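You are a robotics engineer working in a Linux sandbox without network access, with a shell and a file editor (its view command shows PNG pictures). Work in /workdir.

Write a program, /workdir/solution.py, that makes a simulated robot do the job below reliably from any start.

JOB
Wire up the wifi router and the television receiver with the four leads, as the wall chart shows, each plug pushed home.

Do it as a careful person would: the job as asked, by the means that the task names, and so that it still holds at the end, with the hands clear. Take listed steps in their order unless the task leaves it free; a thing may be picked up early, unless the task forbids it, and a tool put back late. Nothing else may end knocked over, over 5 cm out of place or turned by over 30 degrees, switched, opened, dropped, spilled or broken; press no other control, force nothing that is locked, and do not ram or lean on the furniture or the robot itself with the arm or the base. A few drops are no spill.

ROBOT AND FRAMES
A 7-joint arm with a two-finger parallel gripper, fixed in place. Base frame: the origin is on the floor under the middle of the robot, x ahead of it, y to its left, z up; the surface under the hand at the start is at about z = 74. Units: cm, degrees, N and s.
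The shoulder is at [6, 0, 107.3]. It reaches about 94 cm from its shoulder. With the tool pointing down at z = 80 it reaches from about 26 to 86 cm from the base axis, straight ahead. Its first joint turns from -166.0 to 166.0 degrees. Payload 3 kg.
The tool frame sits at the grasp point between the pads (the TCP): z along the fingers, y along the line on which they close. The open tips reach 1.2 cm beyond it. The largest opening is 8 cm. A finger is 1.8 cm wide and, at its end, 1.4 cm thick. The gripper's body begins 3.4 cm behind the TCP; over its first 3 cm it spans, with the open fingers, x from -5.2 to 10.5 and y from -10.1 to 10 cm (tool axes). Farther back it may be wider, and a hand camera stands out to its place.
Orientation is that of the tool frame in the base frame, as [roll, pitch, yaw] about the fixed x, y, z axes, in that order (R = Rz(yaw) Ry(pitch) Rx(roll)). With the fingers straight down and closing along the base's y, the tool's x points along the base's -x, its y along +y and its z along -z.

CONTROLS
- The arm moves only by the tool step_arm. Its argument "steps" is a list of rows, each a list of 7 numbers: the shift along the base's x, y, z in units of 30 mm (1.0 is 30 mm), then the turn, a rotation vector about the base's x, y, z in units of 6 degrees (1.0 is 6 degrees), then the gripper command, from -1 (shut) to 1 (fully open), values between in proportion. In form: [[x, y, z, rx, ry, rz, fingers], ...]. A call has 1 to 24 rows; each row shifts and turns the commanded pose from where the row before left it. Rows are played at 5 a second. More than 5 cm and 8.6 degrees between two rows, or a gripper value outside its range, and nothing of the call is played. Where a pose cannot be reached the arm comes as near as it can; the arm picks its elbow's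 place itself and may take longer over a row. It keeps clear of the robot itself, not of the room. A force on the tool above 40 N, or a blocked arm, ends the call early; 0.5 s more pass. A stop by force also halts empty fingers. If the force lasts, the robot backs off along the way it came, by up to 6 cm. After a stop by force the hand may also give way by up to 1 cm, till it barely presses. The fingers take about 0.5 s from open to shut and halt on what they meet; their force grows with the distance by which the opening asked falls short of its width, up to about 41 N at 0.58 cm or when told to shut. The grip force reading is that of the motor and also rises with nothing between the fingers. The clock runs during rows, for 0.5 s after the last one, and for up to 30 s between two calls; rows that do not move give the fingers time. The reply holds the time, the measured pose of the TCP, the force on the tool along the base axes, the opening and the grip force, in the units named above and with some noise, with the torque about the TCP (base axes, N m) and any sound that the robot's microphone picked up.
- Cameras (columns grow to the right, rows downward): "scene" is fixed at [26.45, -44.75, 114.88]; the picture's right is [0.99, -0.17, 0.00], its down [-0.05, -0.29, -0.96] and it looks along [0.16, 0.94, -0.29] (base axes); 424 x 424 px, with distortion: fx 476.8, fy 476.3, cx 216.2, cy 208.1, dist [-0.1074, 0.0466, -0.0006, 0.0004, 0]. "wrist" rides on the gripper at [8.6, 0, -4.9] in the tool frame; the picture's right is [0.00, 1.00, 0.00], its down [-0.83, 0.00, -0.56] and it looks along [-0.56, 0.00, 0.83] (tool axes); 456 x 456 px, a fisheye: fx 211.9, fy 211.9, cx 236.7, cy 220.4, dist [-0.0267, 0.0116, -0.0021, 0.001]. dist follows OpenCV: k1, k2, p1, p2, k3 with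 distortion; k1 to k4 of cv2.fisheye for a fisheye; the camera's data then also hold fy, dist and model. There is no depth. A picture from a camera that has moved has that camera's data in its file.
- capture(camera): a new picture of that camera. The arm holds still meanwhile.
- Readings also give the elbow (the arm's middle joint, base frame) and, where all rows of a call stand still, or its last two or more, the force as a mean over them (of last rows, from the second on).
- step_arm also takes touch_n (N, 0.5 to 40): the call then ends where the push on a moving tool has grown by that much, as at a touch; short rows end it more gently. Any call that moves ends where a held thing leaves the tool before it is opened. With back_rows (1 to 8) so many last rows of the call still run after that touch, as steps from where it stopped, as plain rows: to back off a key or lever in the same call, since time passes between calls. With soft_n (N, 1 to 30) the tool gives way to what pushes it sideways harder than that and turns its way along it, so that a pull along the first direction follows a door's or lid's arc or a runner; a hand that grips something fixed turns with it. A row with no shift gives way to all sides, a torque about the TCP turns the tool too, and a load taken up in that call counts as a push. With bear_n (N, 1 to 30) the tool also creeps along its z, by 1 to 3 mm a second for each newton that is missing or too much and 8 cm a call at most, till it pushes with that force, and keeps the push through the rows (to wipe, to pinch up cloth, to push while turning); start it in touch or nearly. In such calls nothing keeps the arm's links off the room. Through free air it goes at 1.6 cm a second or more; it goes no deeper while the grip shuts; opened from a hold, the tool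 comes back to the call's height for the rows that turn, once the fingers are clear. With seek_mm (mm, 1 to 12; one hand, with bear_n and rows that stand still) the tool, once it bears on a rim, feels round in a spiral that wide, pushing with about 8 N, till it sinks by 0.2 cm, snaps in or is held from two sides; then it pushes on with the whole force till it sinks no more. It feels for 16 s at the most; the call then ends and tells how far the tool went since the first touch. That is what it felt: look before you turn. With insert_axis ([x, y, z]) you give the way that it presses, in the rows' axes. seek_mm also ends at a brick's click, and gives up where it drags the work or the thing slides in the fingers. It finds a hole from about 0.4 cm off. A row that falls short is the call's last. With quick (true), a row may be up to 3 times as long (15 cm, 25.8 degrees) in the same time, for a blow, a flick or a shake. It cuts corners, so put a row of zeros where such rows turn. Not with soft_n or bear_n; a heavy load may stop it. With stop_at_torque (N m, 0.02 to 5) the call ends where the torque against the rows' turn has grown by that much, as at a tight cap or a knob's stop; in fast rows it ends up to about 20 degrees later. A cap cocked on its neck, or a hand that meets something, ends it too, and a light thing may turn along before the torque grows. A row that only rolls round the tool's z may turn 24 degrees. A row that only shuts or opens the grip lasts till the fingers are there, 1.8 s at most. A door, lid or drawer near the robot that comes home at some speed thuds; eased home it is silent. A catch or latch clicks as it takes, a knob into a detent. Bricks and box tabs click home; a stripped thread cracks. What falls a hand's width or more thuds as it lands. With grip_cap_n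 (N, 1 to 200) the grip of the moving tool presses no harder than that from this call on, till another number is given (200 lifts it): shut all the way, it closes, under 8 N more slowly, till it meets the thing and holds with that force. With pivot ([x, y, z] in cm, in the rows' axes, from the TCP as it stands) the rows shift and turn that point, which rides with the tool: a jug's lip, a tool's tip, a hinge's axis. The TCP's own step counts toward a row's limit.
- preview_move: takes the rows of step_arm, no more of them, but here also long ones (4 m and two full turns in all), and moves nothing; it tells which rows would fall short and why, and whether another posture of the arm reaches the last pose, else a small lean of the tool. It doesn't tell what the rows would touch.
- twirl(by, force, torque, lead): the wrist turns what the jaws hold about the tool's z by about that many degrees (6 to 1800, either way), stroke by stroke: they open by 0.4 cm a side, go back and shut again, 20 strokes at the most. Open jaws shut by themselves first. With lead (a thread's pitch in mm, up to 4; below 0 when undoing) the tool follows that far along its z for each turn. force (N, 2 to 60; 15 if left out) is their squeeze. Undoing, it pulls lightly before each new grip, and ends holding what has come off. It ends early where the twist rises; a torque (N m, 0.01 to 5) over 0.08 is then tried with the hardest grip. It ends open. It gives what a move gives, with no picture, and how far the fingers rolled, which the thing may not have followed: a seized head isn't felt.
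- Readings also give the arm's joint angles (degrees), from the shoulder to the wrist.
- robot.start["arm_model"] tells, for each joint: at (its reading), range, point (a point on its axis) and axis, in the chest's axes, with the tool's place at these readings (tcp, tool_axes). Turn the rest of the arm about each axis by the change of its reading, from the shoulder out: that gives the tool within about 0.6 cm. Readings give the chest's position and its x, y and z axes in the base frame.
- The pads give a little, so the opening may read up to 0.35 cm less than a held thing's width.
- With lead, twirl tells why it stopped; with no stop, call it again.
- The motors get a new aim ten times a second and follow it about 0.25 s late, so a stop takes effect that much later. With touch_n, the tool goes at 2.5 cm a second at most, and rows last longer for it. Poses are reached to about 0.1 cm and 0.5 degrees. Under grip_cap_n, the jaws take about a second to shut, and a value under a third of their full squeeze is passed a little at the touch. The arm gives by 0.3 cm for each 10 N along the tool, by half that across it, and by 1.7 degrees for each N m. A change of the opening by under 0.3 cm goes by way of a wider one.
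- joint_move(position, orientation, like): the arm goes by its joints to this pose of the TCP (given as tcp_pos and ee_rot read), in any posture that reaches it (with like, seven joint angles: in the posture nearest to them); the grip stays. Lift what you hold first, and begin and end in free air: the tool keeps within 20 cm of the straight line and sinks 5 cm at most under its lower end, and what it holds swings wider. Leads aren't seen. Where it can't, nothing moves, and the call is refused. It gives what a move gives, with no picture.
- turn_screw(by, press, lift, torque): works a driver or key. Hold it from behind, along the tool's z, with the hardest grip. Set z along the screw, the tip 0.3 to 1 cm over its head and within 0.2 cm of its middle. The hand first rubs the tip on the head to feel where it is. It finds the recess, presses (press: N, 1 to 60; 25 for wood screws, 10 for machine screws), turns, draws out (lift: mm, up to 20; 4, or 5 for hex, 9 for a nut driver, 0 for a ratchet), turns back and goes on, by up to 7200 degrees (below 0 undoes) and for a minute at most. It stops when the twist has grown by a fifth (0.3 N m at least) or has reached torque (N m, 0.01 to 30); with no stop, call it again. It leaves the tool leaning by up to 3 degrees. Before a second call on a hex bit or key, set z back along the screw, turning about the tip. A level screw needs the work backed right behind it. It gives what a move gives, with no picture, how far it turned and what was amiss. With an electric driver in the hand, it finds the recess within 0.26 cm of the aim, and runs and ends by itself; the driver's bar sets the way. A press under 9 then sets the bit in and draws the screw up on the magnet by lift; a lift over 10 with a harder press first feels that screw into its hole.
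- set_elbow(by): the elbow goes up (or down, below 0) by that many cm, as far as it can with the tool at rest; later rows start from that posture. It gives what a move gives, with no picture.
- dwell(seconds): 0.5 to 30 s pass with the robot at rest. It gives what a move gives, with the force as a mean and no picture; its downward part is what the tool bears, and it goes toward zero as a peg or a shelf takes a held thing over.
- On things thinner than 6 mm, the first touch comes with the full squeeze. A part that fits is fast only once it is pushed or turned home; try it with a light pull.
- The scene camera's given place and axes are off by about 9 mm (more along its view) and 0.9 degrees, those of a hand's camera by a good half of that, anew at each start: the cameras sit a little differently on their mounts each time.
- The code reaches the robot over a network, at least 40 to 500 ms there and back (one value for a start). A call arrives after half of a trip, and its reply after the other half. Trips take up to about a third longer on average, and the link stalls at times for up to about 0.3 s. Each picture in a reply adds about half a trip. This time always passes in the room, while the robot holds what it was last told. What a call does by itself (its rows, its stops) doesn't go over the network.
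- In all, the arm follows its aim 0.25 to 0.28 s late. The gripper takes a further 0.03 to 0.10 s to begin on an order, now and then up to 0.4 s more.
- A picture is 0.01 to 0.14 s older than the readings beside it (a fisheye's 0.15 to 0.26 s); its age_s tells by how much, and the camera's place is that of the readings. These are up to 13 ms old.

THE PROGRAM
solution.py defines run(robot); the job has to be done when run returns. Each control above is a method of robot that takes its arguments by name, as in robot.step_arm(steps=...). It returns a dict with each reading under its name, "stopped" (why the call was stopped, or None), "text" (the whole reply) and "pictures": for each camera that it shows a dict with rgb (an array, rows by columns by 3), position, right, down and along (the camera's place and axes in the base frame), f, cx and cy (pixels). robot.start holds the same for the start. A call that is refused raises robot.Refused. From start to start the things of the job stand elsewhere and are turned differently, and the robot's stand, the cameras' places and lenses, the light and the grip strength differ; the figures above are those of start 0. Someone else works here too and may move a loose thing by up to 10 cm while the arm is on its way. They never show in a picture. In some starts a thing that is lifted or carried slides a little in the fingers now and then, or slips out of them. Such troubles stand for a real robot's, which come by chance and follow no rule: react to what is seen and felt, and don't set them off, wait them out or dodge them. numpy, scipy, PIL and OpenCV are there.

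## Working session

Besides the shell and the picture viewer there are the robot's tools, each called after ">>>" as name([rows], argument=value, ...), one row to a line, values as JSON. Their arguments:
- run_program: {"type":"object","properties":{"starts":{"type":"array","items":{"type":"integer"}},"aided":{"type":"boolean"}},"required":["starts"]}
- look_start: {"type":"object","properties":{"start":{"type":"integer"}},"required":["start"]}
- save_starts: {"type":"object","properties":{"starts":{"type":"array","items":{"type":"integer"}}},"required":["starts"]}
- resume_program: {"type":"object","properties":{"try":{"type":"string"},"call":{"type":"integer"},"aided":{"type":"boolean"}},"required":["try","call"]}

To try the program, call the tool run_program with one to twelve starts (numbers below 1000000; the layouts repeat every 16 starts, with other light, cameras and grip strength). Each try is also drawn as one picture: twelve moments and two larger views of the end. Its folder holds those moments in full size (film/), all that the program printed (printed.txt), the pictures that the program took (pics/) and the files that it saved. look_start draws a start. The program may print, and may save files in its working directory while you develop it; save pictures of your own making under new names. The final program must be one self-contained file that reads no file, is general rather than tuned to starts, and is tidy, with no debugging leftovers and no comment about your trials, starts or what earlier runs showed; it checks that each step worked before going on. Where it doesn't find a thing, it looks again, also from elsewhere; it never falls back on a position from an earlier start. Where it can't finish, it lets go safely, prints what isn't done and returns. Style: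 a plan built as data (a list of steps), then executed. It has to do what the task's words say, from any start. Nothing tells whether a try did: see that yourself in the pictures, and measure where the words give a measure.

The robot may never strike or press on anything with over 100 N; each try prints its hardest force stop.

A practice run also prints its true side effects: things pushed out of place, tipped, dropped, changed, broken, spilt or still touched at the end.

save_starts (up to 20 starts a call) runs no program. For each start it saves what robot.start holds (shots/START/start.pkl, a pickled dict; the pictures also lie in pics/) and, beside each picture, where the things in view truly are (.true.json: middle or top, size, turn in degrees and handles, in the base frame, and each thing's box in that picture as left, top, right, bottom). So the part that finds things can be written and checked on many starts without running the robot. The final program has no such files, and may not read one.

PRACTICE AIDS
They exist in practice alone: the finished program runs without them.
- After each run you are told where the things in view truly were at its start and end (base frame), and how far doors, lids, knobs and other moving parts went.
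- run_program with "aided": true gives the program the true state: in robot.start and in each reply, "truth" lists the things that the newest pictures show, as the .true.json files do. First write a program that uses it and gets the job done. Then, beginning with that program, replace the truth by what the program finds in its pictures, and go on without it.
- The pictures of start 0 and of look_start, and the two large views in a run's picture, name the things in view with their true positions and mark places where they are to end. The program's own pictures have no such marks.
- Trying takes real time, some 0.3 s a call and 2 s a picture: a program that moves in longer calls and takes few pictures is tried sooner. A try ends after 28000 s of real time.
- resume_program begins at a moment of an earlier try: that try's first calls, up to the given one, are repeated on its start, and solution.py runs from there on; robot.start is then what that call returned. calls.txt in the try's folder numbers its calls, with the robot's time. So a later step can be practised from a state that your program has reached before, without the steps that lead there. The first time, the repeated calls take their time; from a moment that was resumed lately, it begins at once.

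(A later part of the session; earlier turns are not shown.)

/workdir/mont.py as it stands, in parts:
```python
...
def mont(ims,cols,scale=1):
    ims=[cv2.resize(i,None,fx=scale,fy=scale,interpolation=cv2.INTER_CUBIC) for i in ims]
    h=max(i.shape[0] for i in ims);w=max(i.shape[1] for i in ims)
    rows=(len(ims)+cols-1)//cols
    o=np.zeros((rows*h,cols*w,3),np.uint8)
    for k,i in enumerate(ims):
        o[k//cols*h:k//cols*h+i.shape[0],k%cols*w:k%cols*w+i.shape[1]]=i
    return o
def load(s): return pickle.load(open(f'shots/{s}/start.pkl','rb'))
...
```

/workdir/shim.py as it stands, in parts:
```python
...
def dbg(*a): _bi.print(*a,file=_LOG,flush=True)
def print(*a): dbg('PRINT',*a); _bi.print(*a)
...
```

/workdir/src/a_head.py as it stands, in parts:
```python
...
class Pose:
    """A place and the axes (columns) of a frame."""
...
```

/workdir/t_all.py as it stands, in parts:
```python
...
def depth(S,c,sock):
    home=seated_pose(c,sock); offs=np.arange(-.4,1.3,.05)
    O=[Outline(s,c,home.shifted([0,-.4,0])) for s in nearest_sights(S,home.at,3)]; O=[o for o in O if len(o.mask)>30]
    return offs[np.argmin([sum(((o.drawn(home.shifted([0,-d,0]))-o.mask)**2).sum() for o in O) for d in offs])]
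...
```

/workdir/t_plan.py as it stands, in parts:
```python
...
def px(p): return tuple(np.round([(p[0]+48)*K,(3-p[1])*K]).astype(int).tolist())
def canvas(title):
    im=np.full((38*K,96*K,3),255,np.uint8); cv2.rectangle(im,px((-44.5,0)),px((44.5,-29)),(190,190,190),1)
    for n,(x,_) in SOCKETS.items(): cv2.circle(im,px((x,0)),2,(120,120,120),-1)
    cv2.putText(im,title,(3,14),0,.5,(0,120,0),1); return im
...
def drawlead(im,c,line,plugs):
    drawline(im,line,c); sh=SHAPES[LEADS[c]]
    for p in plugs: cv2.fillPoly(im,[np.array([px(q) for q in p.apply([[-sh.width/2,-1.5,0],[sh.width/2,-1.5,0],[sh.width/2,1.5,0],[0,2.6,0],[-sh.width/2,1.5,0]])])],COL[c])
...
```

>>> run_program(starts=[17,18,25,31,32,36,37,39,40,54,59,62])

```text
start 17: the program ran to its end; ended at 739 s after 400 calls; force stops 0; side effects: none; picture: runs/013_start17/film.png
truly, at the start (base frame, cm): yellow lead middle [52.1, 13.1, 74.3]; yellow plug middle [48.7, 30.5, 74.7], turned -36.0 degrees; yellow plug middle [69.8, 15.3, 74.7], turned -36.0 degrees; blue lead middle [28.1, 27.5, 73.3]; blue plug middle [20.5, 43.6, 74.7], turned -22.0 degrees; blue plug middle [44.6, 33.8, 74.7], turned -22.0 degrees; red lead middle [28.8, 37.4, 74.3]; red plug middle [28.5, 47.6, 74.6], turned -31.0 degrees; red plug middle [38.0, 42.0, 74.6], turned -31.0 degrees; black lead middle [58.5, 17.9, 74.3]; black plug middle [57.1, 28.0, 74.6], turned -25.0 degrees; black plug middle [67.1, 23.4, 74.6], turned -25.0 degrees
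truly, at the end (base frame, cm): yellow lead middle [30.5, 48.1, 75.4]; yellow plug middle [29.9, 65.7, 77.6], turned -45.0 degrees; yellow plug middle [48.3, 47.3, 77.6], turned -45.0 degrees; blue lead middle [56.2, 22.4, 75.4]; blue plug middle [55.4, 40.2, 77.6], turned -45.0 degrees; blue plug middle [73.8, 21.8, 77.6], turned -45.0 degrees; red lead middle [34.7, 48.5, 76.6]; red plug middle [36.9, 58.5, 77.6], turned -45.0 degrees; red plug middle [44.7, 50.7, 77.6], turned -45.0 degrees; black lead middle [56.6, 26.6, 76.9]; black plug middle [58.8, 36.5, 77.7], turned -45.0 degrees; black plug middle [66.6, 28.8, 77.6], turned -45.0 degrees
Done: all eight plugs are home.

start 18: the program ran to its end; ended at 792 s after 397 calls; force stops 0; side effects: none; picture: runs/013_start18/film.png
truly, at the start (base frame, cm): yellow lead middle [41.7, 28.2, 74.3]; yellow plug middle [45.1, 45.6, 74.7], turned -58.0 degrees; yellow plug middle [58.9, 23.6, 74.7], turned -58.0 degrees; blue lead middle [21.8, 46.9, 74.3]; blue plug middle [20.6, 64.9, 74.7], turned -43.0 degrees; blue plug middle [39.4, 47.0, 74.7], turned -44.0 degrees; red lead middle [20.6, 45.4, 74.6]; red plug middle [19.1, 55.6, 74.6], turned -24.0 degrees; red plug middle [29.5, 50.7, 74.6], turned -26.0 degrees; black lead middle [48.2, 28.5, 74.3]; black plug middle [50.8, 38.4, 74.6], turned -47.0 degrees; black plug middle [58.3, 30.3, 74.6], turned -47.0 degrees
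truly, at the end (base frame, cm): yellow lead middle [23.6, 55.1, 75.3]; yellow plug middle [22.9, 72.7, 77.6], turned -45.0 degrees; yellow plug middle [41.3, 54.3, 77.6], turned -45.0 degrees; blue lead middle [49.1, 29.5, 75.4]; blue plug middle [48.3, 47.3, 77.6], turned -45.0 degrees; blue plug middle [66.7, 28.9, 77.7], turned -45.0 degrees; red lead middle [27.6, 55.6, 76.7]; red plug middle [29.8, 65.5, 77.6], turned -45.0 degrees; red plug middle [37.6, 57.7, 77.6], turned -45.0 degrees; black lead middle [49.6, 33.6, 76.7]; black plug middle [51.7, 43.6, 77.6], turned -45.0 degrees; black plug middle [59.5, 35.8, 77.6], turned -45.0 degrees
Done: all eight plugs are home.

start 25: the program ran to its end; ended at 708 s after 353 calls; force stops 0; side effects: none; picture: runs/013_start25/film.png
truly, at the start (base frame, cm): yellow lead middle [48.2, 21.8, 74.3]; yellow plug middle [47.8, 39.6, 74.7], turned -46.0 degrees; yellow plug middle [66.0, 21.0, 74.7], turned -46.0 degrees; blue lead middle [25.2, 44.5, 74.3]; blue plug middle [21.3, 61.9, 74.7], turned -34.0 degrees; blue plug middle [42.7, 47.2, 74.7], turned -34.0 degrees; red lead middle [26.6, 49.3, 74.3]; red plug middle [27.9, 59.5, 74.6], turned -40.0 degrees; red plug middle [36.4, 52.4, 74.6], turned -40.0 degrees; black lead middle [50.7, 23.9, 74.3]; black plug middle [54.4, 33.4, 74.6], turned -54.0 degrees; black plug middle [60.9, 24.5, 74.6], turned -54.0 degrees
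truly, at the end (base frame, cm): yellow lead middle [30.6, 55.2, 75.4]; yellow plug middle [29.9, 72.7, 77.6], turned -45.0 degrees; yellow plug middle [48.3, 54.3, 77.7], turned -45.0 degrees; blue lead middle [56.2, 29.6, 75.5]; blue plug middle [55.4, 47.2, 77.6], turned -44.0 degrees; blue plug middle [73.8, 28.9, 77.6], turned -45.0 degrees; red lead middle [34.7, 55.6, 76.7]; red plug middle [36.9, 65.5, 77.6], turned -45.0 degrees; red plug middle [44.7, 57.7, 77.6], turned -45.0 degrees; black lead middle [56.7, 33.7, 76.5]; black plug middle [58.8, 43.6, 77.6], turned -45.0 degrees; black plug middle [66.6, 35.8, 77.6], turned -45.0 degrees
Done: all eight plugs are home.

start 31: the program ran to its end; ended at 667 s after 333 calls; force stops 0; side effects: none; picture: runs/013_start31/film.png
truly, at the start (base frame, cm): yellow lead middle [39.9, 24.6, 74.3]; yellow plug middle [40.8, 41.9, 74.7], turned -50.0 degrees; yellow plug middle [58.7, 22.1, 74.7], turned -58.0 degrees; blue lead middle [12.9, 41.2, 74.2]; blue plug middle [14.3, 58.9, 74.7], turned -52.0 degrees; blue plug middle [30.5, 38.6, 74.7], turned -52.0 degrees; red lead middle [23.2, 44.8, 74.3]; red plug middle [24.0, 55.0, 74.6], turned -37.0 degrees; red plug middle [32.8, 48.4, 74.6], turned -37.0 degrees; black lead middle [36.0, 23.8, 74.6]; black plug middle [43.6, 31.5, 74.6], turned -74.0 degrees; black plug middle [45.3, 19.5, 74.7], turned -82.0 degrees
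truly, at the end (base frame, cm): yellow lead middle [19.9, 51.7, 75.4]; yellow plug middle [19.3, 69.2, 77.6], turned -45.0 degrees; yellow plug middle [37.7, 50.8, 77.6], turned -45.0 degrees; blue lead middle [45.4, 26.1, 75.4]; blue plug middle [44.8, 43.7, 77.5], turned -45.0 degrees; blue plug middle [63.2, 25.4, 77.7], turned -45.0 degrees; red lead middle [24.1, 52.1, 76.7]; red plug middle [26.3, 62.0, 77.6], turned -45.0 degrees; red plug middle [34.1, 54.2, 77.6], turned -45.0 degrees; black lead middle [46.0, 30.1, 76.7]; black plug middle [48.2, 40.1, 77.6], turned -45.0 degrees; black plug middle [56.0, 32.3, 77.6], turned -45.0 degrees
Done: all eight plugs are home.

start 32: the program ran to its end; ended at 745 s after 356 calls; force stops 0; side effects: none; picture: runs/013_start32/film.png
truly, at the start (base frame, cm): yellow lead middle [37.5, 17.7, 74.2]; yellow plug middle [33.2, 35.0, 74.7], turned -33.0 degrees; yellow plug middle [55.0, 20.9, 74.7], turned -33.0 degrees; blue lead middle [12.2, 48.8, 74.3]; blue plug middle [11.0, 66.6, 74.7], turned -43.0 degrees; blue plug middle [30.0, 48.8, 74.7], turned -43.0 degrees; red lead middle [17.0, 49.5, 74.3]; red plug middle [16.4, 59.7, 74.6], turned -29.0 degrees; red plug middle [26.0, 54.4, 74.6], turned -29.0 degrees; black lead middle [36.8, 22.7, 74.3]; black plug middle [42.7, 31.0, 74.6], turned -68.0 degrees; black plug middle [46.8, 20.8, 74.6], turned -68.0 degrees
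truly, at the end (base frame, cm): yellow lead middle [20.0, 51.5, 75.5]; yellow plug middle [19.3, 69.2, 77.6], turned -45.0 degrees; yellow plug middle [37.7, 50.8, 77.6], turned -45.0 degrees; blue lead middle [45.7, 26.0, 75.4]; blue plug middle [44.8, 43.7, 77.6], turned -45.0 degrees; blue plug middle [63.2, 25.3, 77.6], turned -45.0 degrees; red lead middle [24.1, 52.0, 76.7]; red plug middle [26.3, 62.0, 77.6], turned -45.0 degrees; red plug middle [34.1, 54.2, 77.6], turned -45.0 degrees; black lead middle [46.0, 30.1, 76.7]; black plug middle [48.2, 40.0, 77.6], turned -45.0 degrees; black plug middle [56.0, 32.3, 77.6], turned -45.0 degrees
Done: all eight plugs are home.

start 36: the program ran to its end; ended at 779 s after 401 calls; force stops 0; side effects: none; picture: runs/013_start36/film.png
truly, at the start (base frame, cm): yellow lead middle [34.2, 28.5, 74.3]; yellow plug middle [35.1, 46.2, 74.7], turned -49.0 degrees; yellow plug middle [52.0, 26.5, 74.7], turned -49.0 degrees; blue lead middle [12.9, 54.6, 74.3]; blue plug middle [13.2, 72.5, 74.7], turned -48.0 degrees; blue plug middle [30.7, 53.2, 74.7], turned -48.0 degrees; red lead middle [13.0, 62.1, 74.3]; red plug middle [18.9, 70.5, 74.6], turned -68.0 degrees; red plug middle [23.0, 60.3, 74.6], turned -68.0 degrees; black lead middle [37.1, 32.1, 74.3]; black plug middle [42.6, 40.7, 74.6], turned -65.0 degrees; black plug middle [47.3, 30.8, 74.6], turned -65.0 degrees; folded yellow t-shirt middle [51.3, -20.3, 77.0], turned -44.0 degrees; folded yellow t-shirt middle [51.2, -19.7, 75.0], turned -46.0 degrees; blue face cloth middle [66.6, -7.9, 75.5], its own corners [[60.6, -0.4, 74.3], [68.3, -2.3, 74.1], [75.8, -12.6, 74.3], [57.4, -13.0, 74.1]], 31% lying open
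truly, at the end (base frame, cm): yellow lead middle [19.9, 58.7, 75.4]; yellow plug middle [19.3, 76.3, 77.7], turned -45.0 degrees; yellow plug middle [37.7, 57.9, 77.6], turned -45.0 degrees; blue lead middle [45.6, 33.1, 75.4]; blue plug middle [44.8, 50.8, 77.7], turned -45.0 degrees; blue plug middle [63.2, 32.4, 77.6], turned -45.0 degrees; red lead middle [24.1, 59.1, 76.8]; red plug middle [26.3, 69.1, 77.6], turned -45.0 degrees; red plug middle [34.0, 61.3, 77.7], turned -46.0 degrees; black lead middle [46.0, 37.2, 76.7]; black plug middle [48.2, 47.1, 77.6], turned -45.0 degrees; black plug middle [56.0, 39.3, 77.6], turned -45.0 degrees
Done: all eight plugs are home.

start 37: the program ran to its end; ended at 696 s after 356 calls; force stops 0; side effects: none; picture: runs/013_start37/film.png
truly, at the start (base frame, cm): yellow lead middle [46.3, 26.0, 74.3]; yellow plug middle [47.6, 43.7, 74.7], turned -51.0 degrees; yellow plug middle [64.0, 23.5, 74.7], turned -51.0 degrees; blue lead middle [20.1, 42.8, 74.3]; blue plug middle [23.0, 60.4, 74.7], turned -56.0 degrees; blue plug middle [37.4, 38.7, 74.7], turned -56.0 degrees; red lead middle [22.6, 43.7, 74.3]; red plug middle [23.5, 53.9, 74.6], turned -38.0 degrees; red plug middle [32.2, 47.2, 74.6], turned -38.0 degrees; black lead middle [41.4, 24.7, 74.7]; black plug middle [46.2, 33.7, 74.7], turned -61.0 degrees; black plug middle [51.5, 24.1, 74.7], turned -60.0 degrees
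truly, at the end (base frame, cm): yellow lead middle [27.0, 51.7, 75.4]; yellow plug middle [26.4, 69.2, 77.6], turned -45.0 degrees; yellow plug middle [44.8, 50.8, 77.6], turned -45.0 degrees; blue lead middle [52.6, 26.0, 75.5]; blue plug middle [51.9, 43.7, 77.6], turned -45.0 degrees; blue plug middle [70.2, 25.4, 77.6], turned -45.0 degrees; red lead middle [31.1, 52.1, 76.7]; red plug middle [33.3, 62.0, 77.6], turned -45.0 degrees; red plug middle [41.1, 54.2, 77.6], turned -45.0 degrees; black lead middle [53.1, 30.1, 76.9]; black plug middle [55.3, 40.0, 77.6], turned -45.0 degrees; black plug middle [63.0, 32.2, 77.7], turned -45.0 degrees
Done: all eight plugs are home.

start 39: the program ran to its end; ended at 719 s after 380 calls; force stops 0; side effects: none; picture: runs/013_start39/film.png
truly, at the start (base frame, cm): yellow lead middle [41.7, 11.1, 74.3]; yellow plug middle [41.0, 28.4, 74.7], turned -47.0 degrees; yellow plug middle [60.1, 10.8, 74.7], turned -49.0 degrees; blue lead middle [16.2, 37.6, 74.3]; blue plug middle [14.3, 55.3, 74.7], turned -41.0 degrees; blue plug middle [34.0, 38.4, 74.7], turned -41.0 degrees; red lead middle [22.3, 34.1, 74.3]; red plug middle [18.9, 43.7, 74.6], turned -13.0 degrees; red plug middle [29.6, 41.2, 74.6], turned -13.0 degrees; black lead middle [39.8, 12.5, 74.4]; black plug middle [40.8, 22.5, 74.6], turned -39.0 degrees; black plug middle [49.1, 16.3, 74.6], turned -35.0 degrees
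truly, at the end (base frame, cm): yellow lead middle [23.9, 40.6, 75.4]; yellow plug middle [22.9, 58.6, 77.7], turned -45.0 degrees; yellow plug middle [41.3, 40.2, 77.6], turned -45.0 degrees; blue lead middle [49.2, 15.4, 75.4]; blue plug middle [48.3, 33.1, 77.6], turned -45.0 degrees; blue plug middle [66.7, 14.7, 77.6], turned -45.0 degrees; red lead middle [27.6, 41.5, 76.6]; red plug middle [29.8, 51.4, 77.6], turned -45.0 degrees; red plug middle [37.6, 43.6, 77.6], turned -45.0 degrees; black lead middle [49.6, 19.5, 76.7]; black plug middle [51.7, 29.4, 77.6], turned -45.0 degrees; black plug middle [59.5, 21.7, 77.6], turned -45.0 degrees
Done: all eight plugs are home.

start 40: the program ran to its end; ended at 1053 s after 467 calls; force stops 0; side effects: none; picture: runs/013_start40/film.png
truly, at the start (base frame, cm): yellow lead middle [45.5, 17.6, 74.4]; yellow plug middle [44.6, 35.4, 74.8], turned -44.0 degrees; yellow plug middle [63.3, 17.3, 74.7], turned -44.0 degrees; blue lead middle [13.7, 39.1, 74.1]; blue plug middle [17.9, 56.4, 74.7], turned -61.0 degrees; blue plug middle [30.7, 33.7, 74.7], turned -61.0 degrees; red lead middle [27.0, 38.8, 74.3]; red plug middle [24.8, 48.8, 74.6], turned -20.0 degrees; red plug middle [35.2, 45.0, 74.6], turned -20.0 degrees; black lead middle [40.4, 29.4, 74.3]; black plug middle [41.8, 39.5, 74.6], turned -41.0 degrees; black plug middle [50.1, 32.3, 74.6], turned -41.0 degrees
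truly, at the end (base frame, cm): yellow lead middle [23.9, 47.7, 75.4]; yellow plug middle [22.9, 65.7, 77.6], turned -45.0 degrees; yellow plug middle [41.2, 47.3, 77.6], turned -45.0 degrees; blue lead middle [49.1, 22.5, 75.4]; blue plug middle [48.3, 40.2, 77.6], turned -45.0 degrees; blue plug middle [66.7, 21.8, 77.6], turned -46.0 degrees; red lead middle [27.6, 48.5, 76.7]; red plug middle [29.8, 58.5, 77.6], turned -45.0 degrees; red plug middle [37.6, 50.7, 77.6], turned -45.0 degrees; black lead middle [49.5, 26.6, 76.6]; black plug middle [51.7, 36.5, 77.6], turned -45.0 degrees; black plug middle [59.5, 28.8, 77.6], turned -45.0 degrees
yellow lead: the yellow plug does not go into panel WIFI; looking again
Done: all eight plugs are home.

start 54: the program ran to its end; ended at 965 s after 468 calls; force stops 0; side effects: none; picture: runs/013_start54/film.png
truly, at the start (base frame, cm): yellow lead middle [27.6, 25.0, 74.1]; yellow plug middle [27.5, 42.7, 74.7], turned -47.0 degrees; yellow plug middle [45.4, 23.8, 74.7], turned -46.0 degrees; blue lead middle [13.9, 42.3, 74.3]; blue plug middle [14.2, 60.1, 74.7], turned -48.0 degrees; blue plug middle [31.6, 40.8, 74.7], turned -48.0 degrees; red lead middle [16.5, 54.1, 74.3]; red plug middle [20.1, 64.2, 74.6], turned -54.0 degrees; red plug middle [26.5, 55.2, 74.6], turned -54.0 degrees; black lead middle [34.1, 35.1, 74.3]; black plug middle [37.6, 45.3, 74.6], turned -56.0 degrees; black plug middle [43.7, 36.2, 74.6], turned -56.0 degrees
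truly, at the end (base frame, cm): yellow lead middle [13.1, 58.5, 75.4]; yellow plug middle [12.3, 76.3, 77.6], turned -45.0 degrees; yellow plug middle [30.6, 57.9, 77.6], turned -45.0 degrees; blue lead middle [38.5, 33.0, 75.5]; blue plug middle [37.7, 50.8, 77.7], turned -45.0 degrees; blue plug middle [56.1, 32.4, 77.6], turned -45.0 degrees; red lead middle [17.0, 58.9, 77.0]; red plug middle [19.2, 69.1, 77.6], turned -45.0 degrees; red plug middle [27.0, 61.3, 77.7], turned -45.0 degrees; black lead middle [39.7, 36.5, 76.9]; black plug middle [41.1, 47.1, 77.7], turned -45.0 degrees; black plug middle [48.9, 39.4, 77.7], turned -45.0 degrees
Done: all eight plugs are home.

start 59: the program ran to its end; ended at 1332 s after 590 calls; force stops 0; side effects: none; picture: runs/013_start59/film.png
truly, at the start (base frame, cm): yellow lead middle [46.6, 20.7, 74.3]; yellow plug middle [46.3, 35.1, 74.7], turned -50.0 degrees; yellow plug middle [63.0, 15.1, 74.7], turned -50.0 degrees; blue lead middle [21.5, 39.8, 74.3]; blue plug middle [16.0, 56.7, 74.7], turned -29.0 degrees; blue plug middle [38.8, 44.1, 74.7], turned -29.0 degrees; red lead middle [19.2, 43.4, 74.3]; red plug middle [23.4, 52.6, 74.6], turned -57.0 degrees; red plug middle [29.4, 43.4, 74.6], turned -57.0 degrees; black lead middle [36.2, 20.9, 74.3]; black plug middle [41.2, 29.9, 74.6], turned -62.0 degrees; black plug middle [46.4, 20.2, 74.7], turned -62.0 degrees
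truly, at the end (base frame, cm): yellow lead middle [23.1, 51.9, 76.4]; yellow plug middle [22.9, 65.6, 77.6], turned -44.0 degrees; yellow plug middle [41.2, 47.3, 77.7], turned -46.0 degrees; blue lead middle [49.1, 22.4, 75.4]; blue plug middle [48.3, 40.2, 77.6], turned -45.0 degrees; blue plug middle [66.7, 21.8, 77.6], turned -45.0 degrees; red lead middle [27.7, 48.6, 76.3]; red plug middle [29.8, 58.4, 77.6], turned -45.0 degrees; red plug middle [37.6, 50.7, 77.6], turned -45.0 degrees; black lead middle [49.6, 26.6, 76.7]; black plug middle [51.7, 36.5, 77.6], turned -45.0 degrees; black plug middle [59.5, 28.8, 77.6], turned -45.0 degrees
yellow lead: the yellow cable is not where it was; looking again
Done: all eight plugs are home.

start 62: the program ran to its end; ended at 830 s after 420 calls; force stops 0; side effects: none; picture: runs/013_start62/film.png
truly, at the start (base frame, cm): yellow lead middle [32.4, 26.3, 74.3]; yellow plug middle [31.7, 44.1, 74.7], turned -45.0 degrees; yellow plug middle [50.2, 25.8, 74.7], turned -45.0 degrees; blue lead middle [14.2, 54.8, 74.3]; blue plug middle [13.0, 70.7, 74.7], turned -48.0 degrees; blue plug middle [30.5, 51.6, 74.7], turned -48.0 degrees; red lead middle [8.5, 43.9, 74.3]; red plug middle [14.4, 52.3, 74.7], turned -68.0 degrees; red plug middle [18.6, 42.1, 74.6], turned -68.0 degrees; black lead middle [31.6, 29.2, 74.3]; black plug middle [32.7, 39.4, 74.6], turned -39.0 degrees; black plug middle [41.3, 32.5, 74.6], turned -39.0 degrees
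truly, at the end (base frame, cm): yellow lead middle [13.0, 58.5, 75.4]; yellow plug middle [12.3, 76.2, 77.7], turned -44.0 degrees; yellow plug middle [30.7, 57.9, 77.6], turned -45.0 degrees; blue lead middle [39.5, 35.0, 75.4]; blue plug middle [37.7, 50.8, 77.6], turned -45.0 degrees; blue plug middle [56.1, 32.4, 77.6], turned -45.0 degrees; red lead middle [17.0, 59.2, 76.2]; red plug middle [19.2, 69.1, 77.6], turned -45.0 degrees; red plug middle [27.0, 61.3, 77.5], turned -45.0 degrees; black lead middle [39.0, 37.2, 76.6]; black plug middle [41.1, 47.1, 77.6], turned -45.0 degrees; black plug middle [48.9, 39.4, 77.6], turned -45.0 degrees
Done: all eight plugs are home.
```

```bash
cd /workdir; ls runs | tail -14; cut -c1-260 runs/013_start59/dbg.txt; echo; cut -c1-260 runs/013_start40/dbg.txt | grep -v scene
```

```text
012_start43
012_start46
013_start17
013_start18
013_start25
013_start31
013_start32
013_start36
013_start37
013_start39
013_start40
013_start54
013_start59
013_start62
bench [45.86, 44.65, 74.04] shoulder [3.4, -59.8]
[37 69s] scene red -21,-10,0.7/-12,0,-2 -11,-12,0.6/-12,0,4 | bla 7,-14,0.5/-16,-0,-16 18,-17,0.5/-17,1,9 | yel 7,-7,0.8/-6,2,0 33,-9,0.8/-5,1,-3 | blu -30,-13,0.8/17,0,10 -5,-5,0.8/16,1,4 ['yel>bla']
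[43 84s] plug red 1 [-10.7, -12.4] -12.0 err None
[51 108s] push panel POWER True True 1.21 [-0.11, 0.04, -0.04]
[68 135s] scene red -22,-9,0.7/25,2,-4 IN | bla 7,-14,0.6/-16,1,-16 18,-17,0.6/-16,-0,9 | yel 7,-7,0.8/-5,1,0 33,-9,0.8/-5,1,-2 | blu -30,-13,0.8/17,1,10 -4,-5,0.8/16,1,5 ['yel>bla']
[74 150s] plug red 0 [-22.0, -9.2] 25.0 err None
[82 172s] push router POWER True True 1.18 [-0.1, -0.07, 0.03]
[99 200s] scene red IN IN | bla 7,-14,0.6/-16,0,-16 18,-17,0.5/-17,-0,9 | yel 7,-7,0.8/-5,2,-0 33,-9,0.8/-5,2,-3 | blu -30,-13,0.8/17,1,10 -4,-5,0.8/16,1,5 ['yel>bla']
   hindered black 1 False move yellow [-0.5, 11.1, 4.1, 10.5, 6.3, 3.0]
[99 200s] drag ('yellow', [13.4, -16.9, 0.4], -48, 4.0, [19.1, -11.0])
[122 256s] scene red IN IN | bla 7,-14,0.6/-17,1,-19 20,-19,0.5/-30,-1,-5 | yel 18,-20,1.0/35,-3,1 35,-10,0.8/71,1,-3 | blu -30,-13,0.8/17,1,10 -4,-5,0.8/15,1,4 ['yel>bla']
   hindered black 0 False move yellow [5.5, 8.0, 4.5, 13.7, 6.3, 3.0]
[122 256s] drag ('yellow', [20.6, -25.1, 0.4], 15, 4.0, [4.0, 6.9])
[144 306s] scene red IN IN | bla 7,-14,0.6/-18,0,-18 20,-19,0.5/-32,-0,-4 | yel 22,-13,0.8/30,1,-4 37,-8,0.9/99,8,1 | blu -30,-13,0.8/17,0,10 -5,-5,0.8/16,1,5 []
[150 321s] plug black 1 [20.5, -18.7] -32.0 err None
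[158 349s] push receiver VIDEO True True 2.0 [-0.13, 0.22, -0.06]
[175 377s] scene red IN IN | bla 7,-12,0.6/44,-0,-15 IN | yel 22,-13,0.8/31,2,1 37,-8,0.8/99,7,1 | blu -29,-13,0.8/17,0,10 -4,-5,0.8/15,1,4 ['bla>yel']
[181 390s] plug black 0 [7.0, -12.1] 43.0 err None
[189 414s] push panel SCREEN True True 2.02 [-0.09, 0.07, 0.0]
[205 441s] scene red IN IN | bla IN IN | yel 22,-13,0.8/30,1,-4 37,-8,0.8/99,8,1 | blu -30,-13,0.8/17,0,10 -4,-5,0.8/15,1,4 []
   hindered yellow 0 False move yellow [-0.5, 5.7, 6.7, 14.5, 5.0, 3.0]
[205 441s] drag ('yellow', [24.5, -20.1, 0.4], 9, 4.0, [-15.5, -4.1])
[228 496s] scene red IN IN | bla IN IN | yel 7,-17,0.7/25,1,-6 36,-8,0.7/-2,-1,-6 | blu -30,-13,0.8/17,0,10 -4,-5,0.8/16,1,4 []
[234 509s] plug yellow 0 [7.0, -16.8] 25.0 err None
[244 556s] push router WAN True True 1.49 [-0.1, -0.04, 0.02]
     posture 260 [88.0, -2.0, -40.0, 151.0, -5.0, 20.0, 8.0] [66.0, -2.0, -17.0, 152.0, -4.0, 20.0, 7.0] None
[264 590s] scene red IN IN | bla IN IN | yel IN 1,-17,0.7/-40,2,3 | blu -30,-13,0.8/17,0,8 -4,-5,0.8/15,1,4 ['yel>blu', 'yel>blu']
   hindered yellow 1 False move yellow [-0.8, 8.6, 2.9, 10.4, 4.0, 3.0]
[264 590s] drag ('yellow', [-22.5, -15.2, 0.5], 100, 4.0, [-9.7, -2.6])
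[287 642s] scene red IN IN | bla IN IN | yel IN -8,-22,1.1/-40,18,5 | blu -30,-13,0.8/1,-0,9 -5,-5,0.8/-9,1,9 ['yel>blu', 'yel>blu']
   hindered yellow 1 False move yellow [-1.3, 13.8, 1.1, 5.1, 4.0, 3.0]
[287 642s] drag ('yellow', [-21.4, -19.3, 0.4], 25, 4.0, [-13.5, 3.6])
[309 694s] scene red IN IN | bla IN IN | yel IN -19,-24,0.8/-38,-1,2 | blu -30,-13,0.8/-0,0,10 -5,-5,0.8/-10,1,10 ['yel>blu']
   hindered yellow 1 False move yellow [-0.6, 15.8, 2.7, 3.4, 4.1, 3.0]
[309 694s] drag ('yellow', [-29.7, -29.3, 0.4], 45, 4.0, [-4.2, 4.2])
PRINT yellow lead: the yellow cable is not where it was; looking again
[328 732s] scene red IN IN | bla IN IN | yel IN -19,-24,0.8/-38,-1,1 | blu -30,-13,0.8/-0,-0,9 -5,-5,0.9/-9,1,10 ['yel>blu']
   hindered yellow 1 False move yellow [-0.7, 15.8, 2.7, 3.4, 4.1, 3.0]
[328 732s] drag ('yellow', [-34.8, -15.5, 0.4], 61, 4.0, [-6.9, 4.0])
[352 784s] scene red IN IN | bla IN IN | yel IN -20,-24,0.8/-30,-3,3 | blu -30,-13,0.8/-0,-0,10 -5,-5,0.8/-9,1,8 ['yel>blu']
   hindered yellow 1 False move yellow [-0.5, 16.8, 2.8, 3.3, 4.8, 3.0]
[352 784s] drag ('yellow', [-38.0, -14.5, 0.4], 42, 4.0, [-3.0, 5.2])
[376 836s] scene red IN IN | bla IN IN | yel IN -19,-24,0.9/-64,-1,2 | blu -30,-12,0.8/-1,-0,10 -5,-5,0.8/-9,1,9 ['yel>blu']
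   hindered yellow 1 False move yellow [-1.3, 14.3, 2.4, 2.9, 1.5, 3.0]
[376 836s] drag ('yellow', [-39.7, -11.5, 1.2], 52, 4.0, [3.9, -1.0])
[400 888s] scene red IN IN | bla IN IN | yel IN -19,-25,0.8/-49,1,-1 | blu -30,-12,0.8/-2,-1,10 -5,-5,0.8/-9,1,10 ['yel>blu']
   hindered yellow 1 False move yellow [-1.3, 15.6, 2.1, 2.5, 3.1, 3.0]
[400 888s] drag ('yellow', [-34.2, -15.7, 0.6], 64, 4.0, [-9.7, 2.6])
[424 942s] scene red IN IN | bla IN IN | yel IN -29,-22,0.8/-35,4,-1 | blu -30,-13,0.8/-6,-1,9 -5,-5,0.8/-9,1,9 ['yel>blu']
   hindered yellow 1 False move yellow [-1.0, 14.5, 6.2, 5.1, 3.7, 3.0]
     posture 427 [83.0, -1.0, -34.0, 151.0, -4.0, 20.0, 7.0] [59.0, -2.0, -10.0, 152.0, -3.0, 20.0, 6.0] None
[427 954s] drag ('yellow', [-35.4, -28.5, 0.8], 94, 4.0, [3.9, 1.0])
[449 998s] scene red IN IN | bla IN IN | yel IN -23,-23,0.8/-48,-1,-2 | blu -30,-13,0.8/-6,0,10 -5,-5,0.8/-9,1,9 ['yel>blu']
[455 1012s] plug yellow 1 [-23.2, -22.7] -47.0 err None
[464 1044s] push panel WIFI True True 1.49 [-0.11, 0.03, 0.01]
[481 1072s] scene red IN IN | bla IN IN | yel IN IN | blu -30,-13,0.8/-7,0,9 -5,-5,0.8/-11,0,0 ['yel>red', 'yel>red', 'yel>blu', 'yel>blu', 'yel>blu']
PRESS router WAN 0.10000000000000053 0.1750000000000006
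[486 1096s] push router WAN True False 1.5 [-0.13, 0.03, 0.05]
[503 1124s] scene red IN IN | bla IN IN | yel IN IN | blu -30,-13,0.8/-7,1,9 -5,-5,0.9/-8,2,-7 ['yel>red', 'yel>red', 'yel>blu']
   hindered blue 1 False move blue [-1.6, -0.2, 9.0, 22.1, 7.2, -3.0]
[503 1124s] drag ('blue', [-10.5, -22.3, 0.3], -61, 4.0, [10.4, -6.0])
[525 1175s] scene red IN IN | bla IN IN | yel IN IN | blu -24,-16,0.8/19,0,4 -2,-12,0.8/35,0,4 ['yel>red', 'yel>red']
[531 1187s] plug blue 1 [-2.4, -12.2] 34.0 err None
[541 1230s] push receiver LAN True True 1.49 [-0.09, 0.05, -0.03]
[558 1257s] scene red IN IN | bla IN IN | yel IN IN | blu -4,-18,0.8/58,1,9 IN ['yel>red', 'yel>red']
[564 1269s] plug blue 0 [-4.3, -17.8] 58.0 err None
[572 1297s] push panel FILMS True True 1.5 [-0.11, 0.01, 0.01]
[589 1325s] scene red IN IN | bla IN IN | yel IN IN | blu IN IN ['yel>red', 'yel>red']
PRINT Done: all eight plugs are home.

bench [45.66, 44.68, 74.01] shoulder [3.6, -59.6]
   hindered black 1 False move yellow [2.3, 0.4, 8.7, 21.7, 7.6, 3.0]
[37 71s] drag ('yellow', [5.8, -12.0, 0.4], 0, 4.0, [12.0, 0.0])
[66 140s] plug black 1 [11.8, -5.4] 4.0 err None
[74 166s] push receiver VIDEO True True 2.02 [0.07, 0.16, -0.07]
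   hindered black 0 False move black [6.9, -0.7, 7.5, 19.8, 4.1, 3.0]
[91 194s] drag ('black', [9.0, -13.9, 0.3], 40, 4.0, [2.0, -3.5])
[119 256s] plug black 0 [5.5, -11.1] 44.0 err None
[127 281s] push panel SCREEN True True 2.03 [0.05, 0.16, -0.01]
PRESS receiver VIDEO -0.12499999999999967 -0.12499999999999967
[149 332s] push receiver VIDEO True False 2.02 [-0.0, 0.01, 0.05]
[172 372s] plug red 0 [-17.7, -11.9] 25.0 err None
[180 397s] push router POWER True True 1.21 [0.05, -0.0, 0.02]
[203 439s] plug red 1 [-8.1, -6.7] -19.0 err None
[211 462s] push panel POWER True True 1.22 [0.03, -0.07, 0.03]
   hindered yellow 0 False move yellow [-1.3, 2.4, 8.3, 19.6, 7.2, -3.0]
[228 490s] drag ('yellow', [16.3, -17.4, 0.3], -6, 0.3, [-12.1, -7.0])
[256 554s] plug yellow 0 [6.6, -14.8] -18.0 err None
[266 596s] push router WAN True True 1.53 [0.02, -0.06, 0.04]
[289 637s] plug yellow 1 [4.2, -15.8] -53.0 err None
[297 666s] push panel WIFI False False 1.49 [0.06, -0.6, -0.11]
[302 680s] push panel WIFI False False 1.49 [0.05, -0.63, -0.13]
[307 693s] push panel WIFI False False 1.49 [0.03, -0.6, -0.13]
LAY yellow
PRINT yellow lead: the yellow plug does not go into panel WIFI; looking again
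[333 744s] plug yellow 1 [-2.9, -8.3] -7.0 err None
[341 768s] push panel WIFI True True 1.5 [0.05, -0.0, 0.02]
[364 810s] plug blue 1 [-2.9, -18.5] -16.0 err None
[374 853s] push receiver LAN True True 1.53 [0.09, 0.06, -0.0]
   hindered blue 0 False move blue [-0.9, 4.8, 4.5, 12.4, 1.7, -3.0]
[391 880s] drag ('blue', [-4.3, -17.1, 0.4], 60, 0.3, [4.2, -4.2])
[419 939s] plug blue 0 [-4.1, -19.2] 61.0 err None
[427 968s] push panel FILMS True True 1.52 [0.02, 0.05, -0.06]
PRESS receiver LAN -0.24999999999999978 -0.24999999999999978
[449 1019s] push receiver LAN True False 1.49 [-0.04, 0.01, 0.08]
PRINT Done: all eight plugs are home.
```

View /workdir/runs/013_start59/film.png

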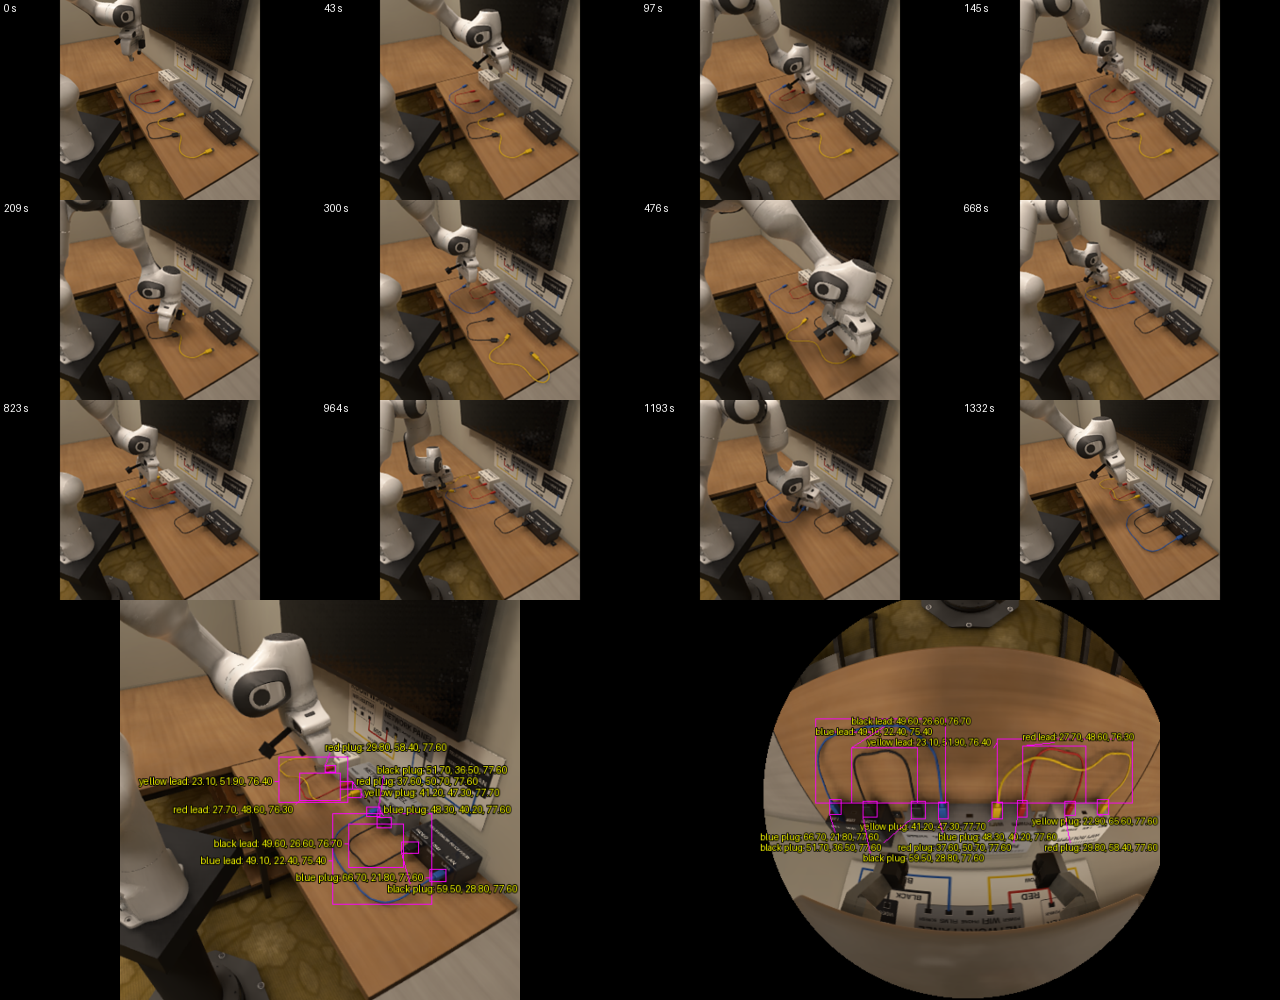

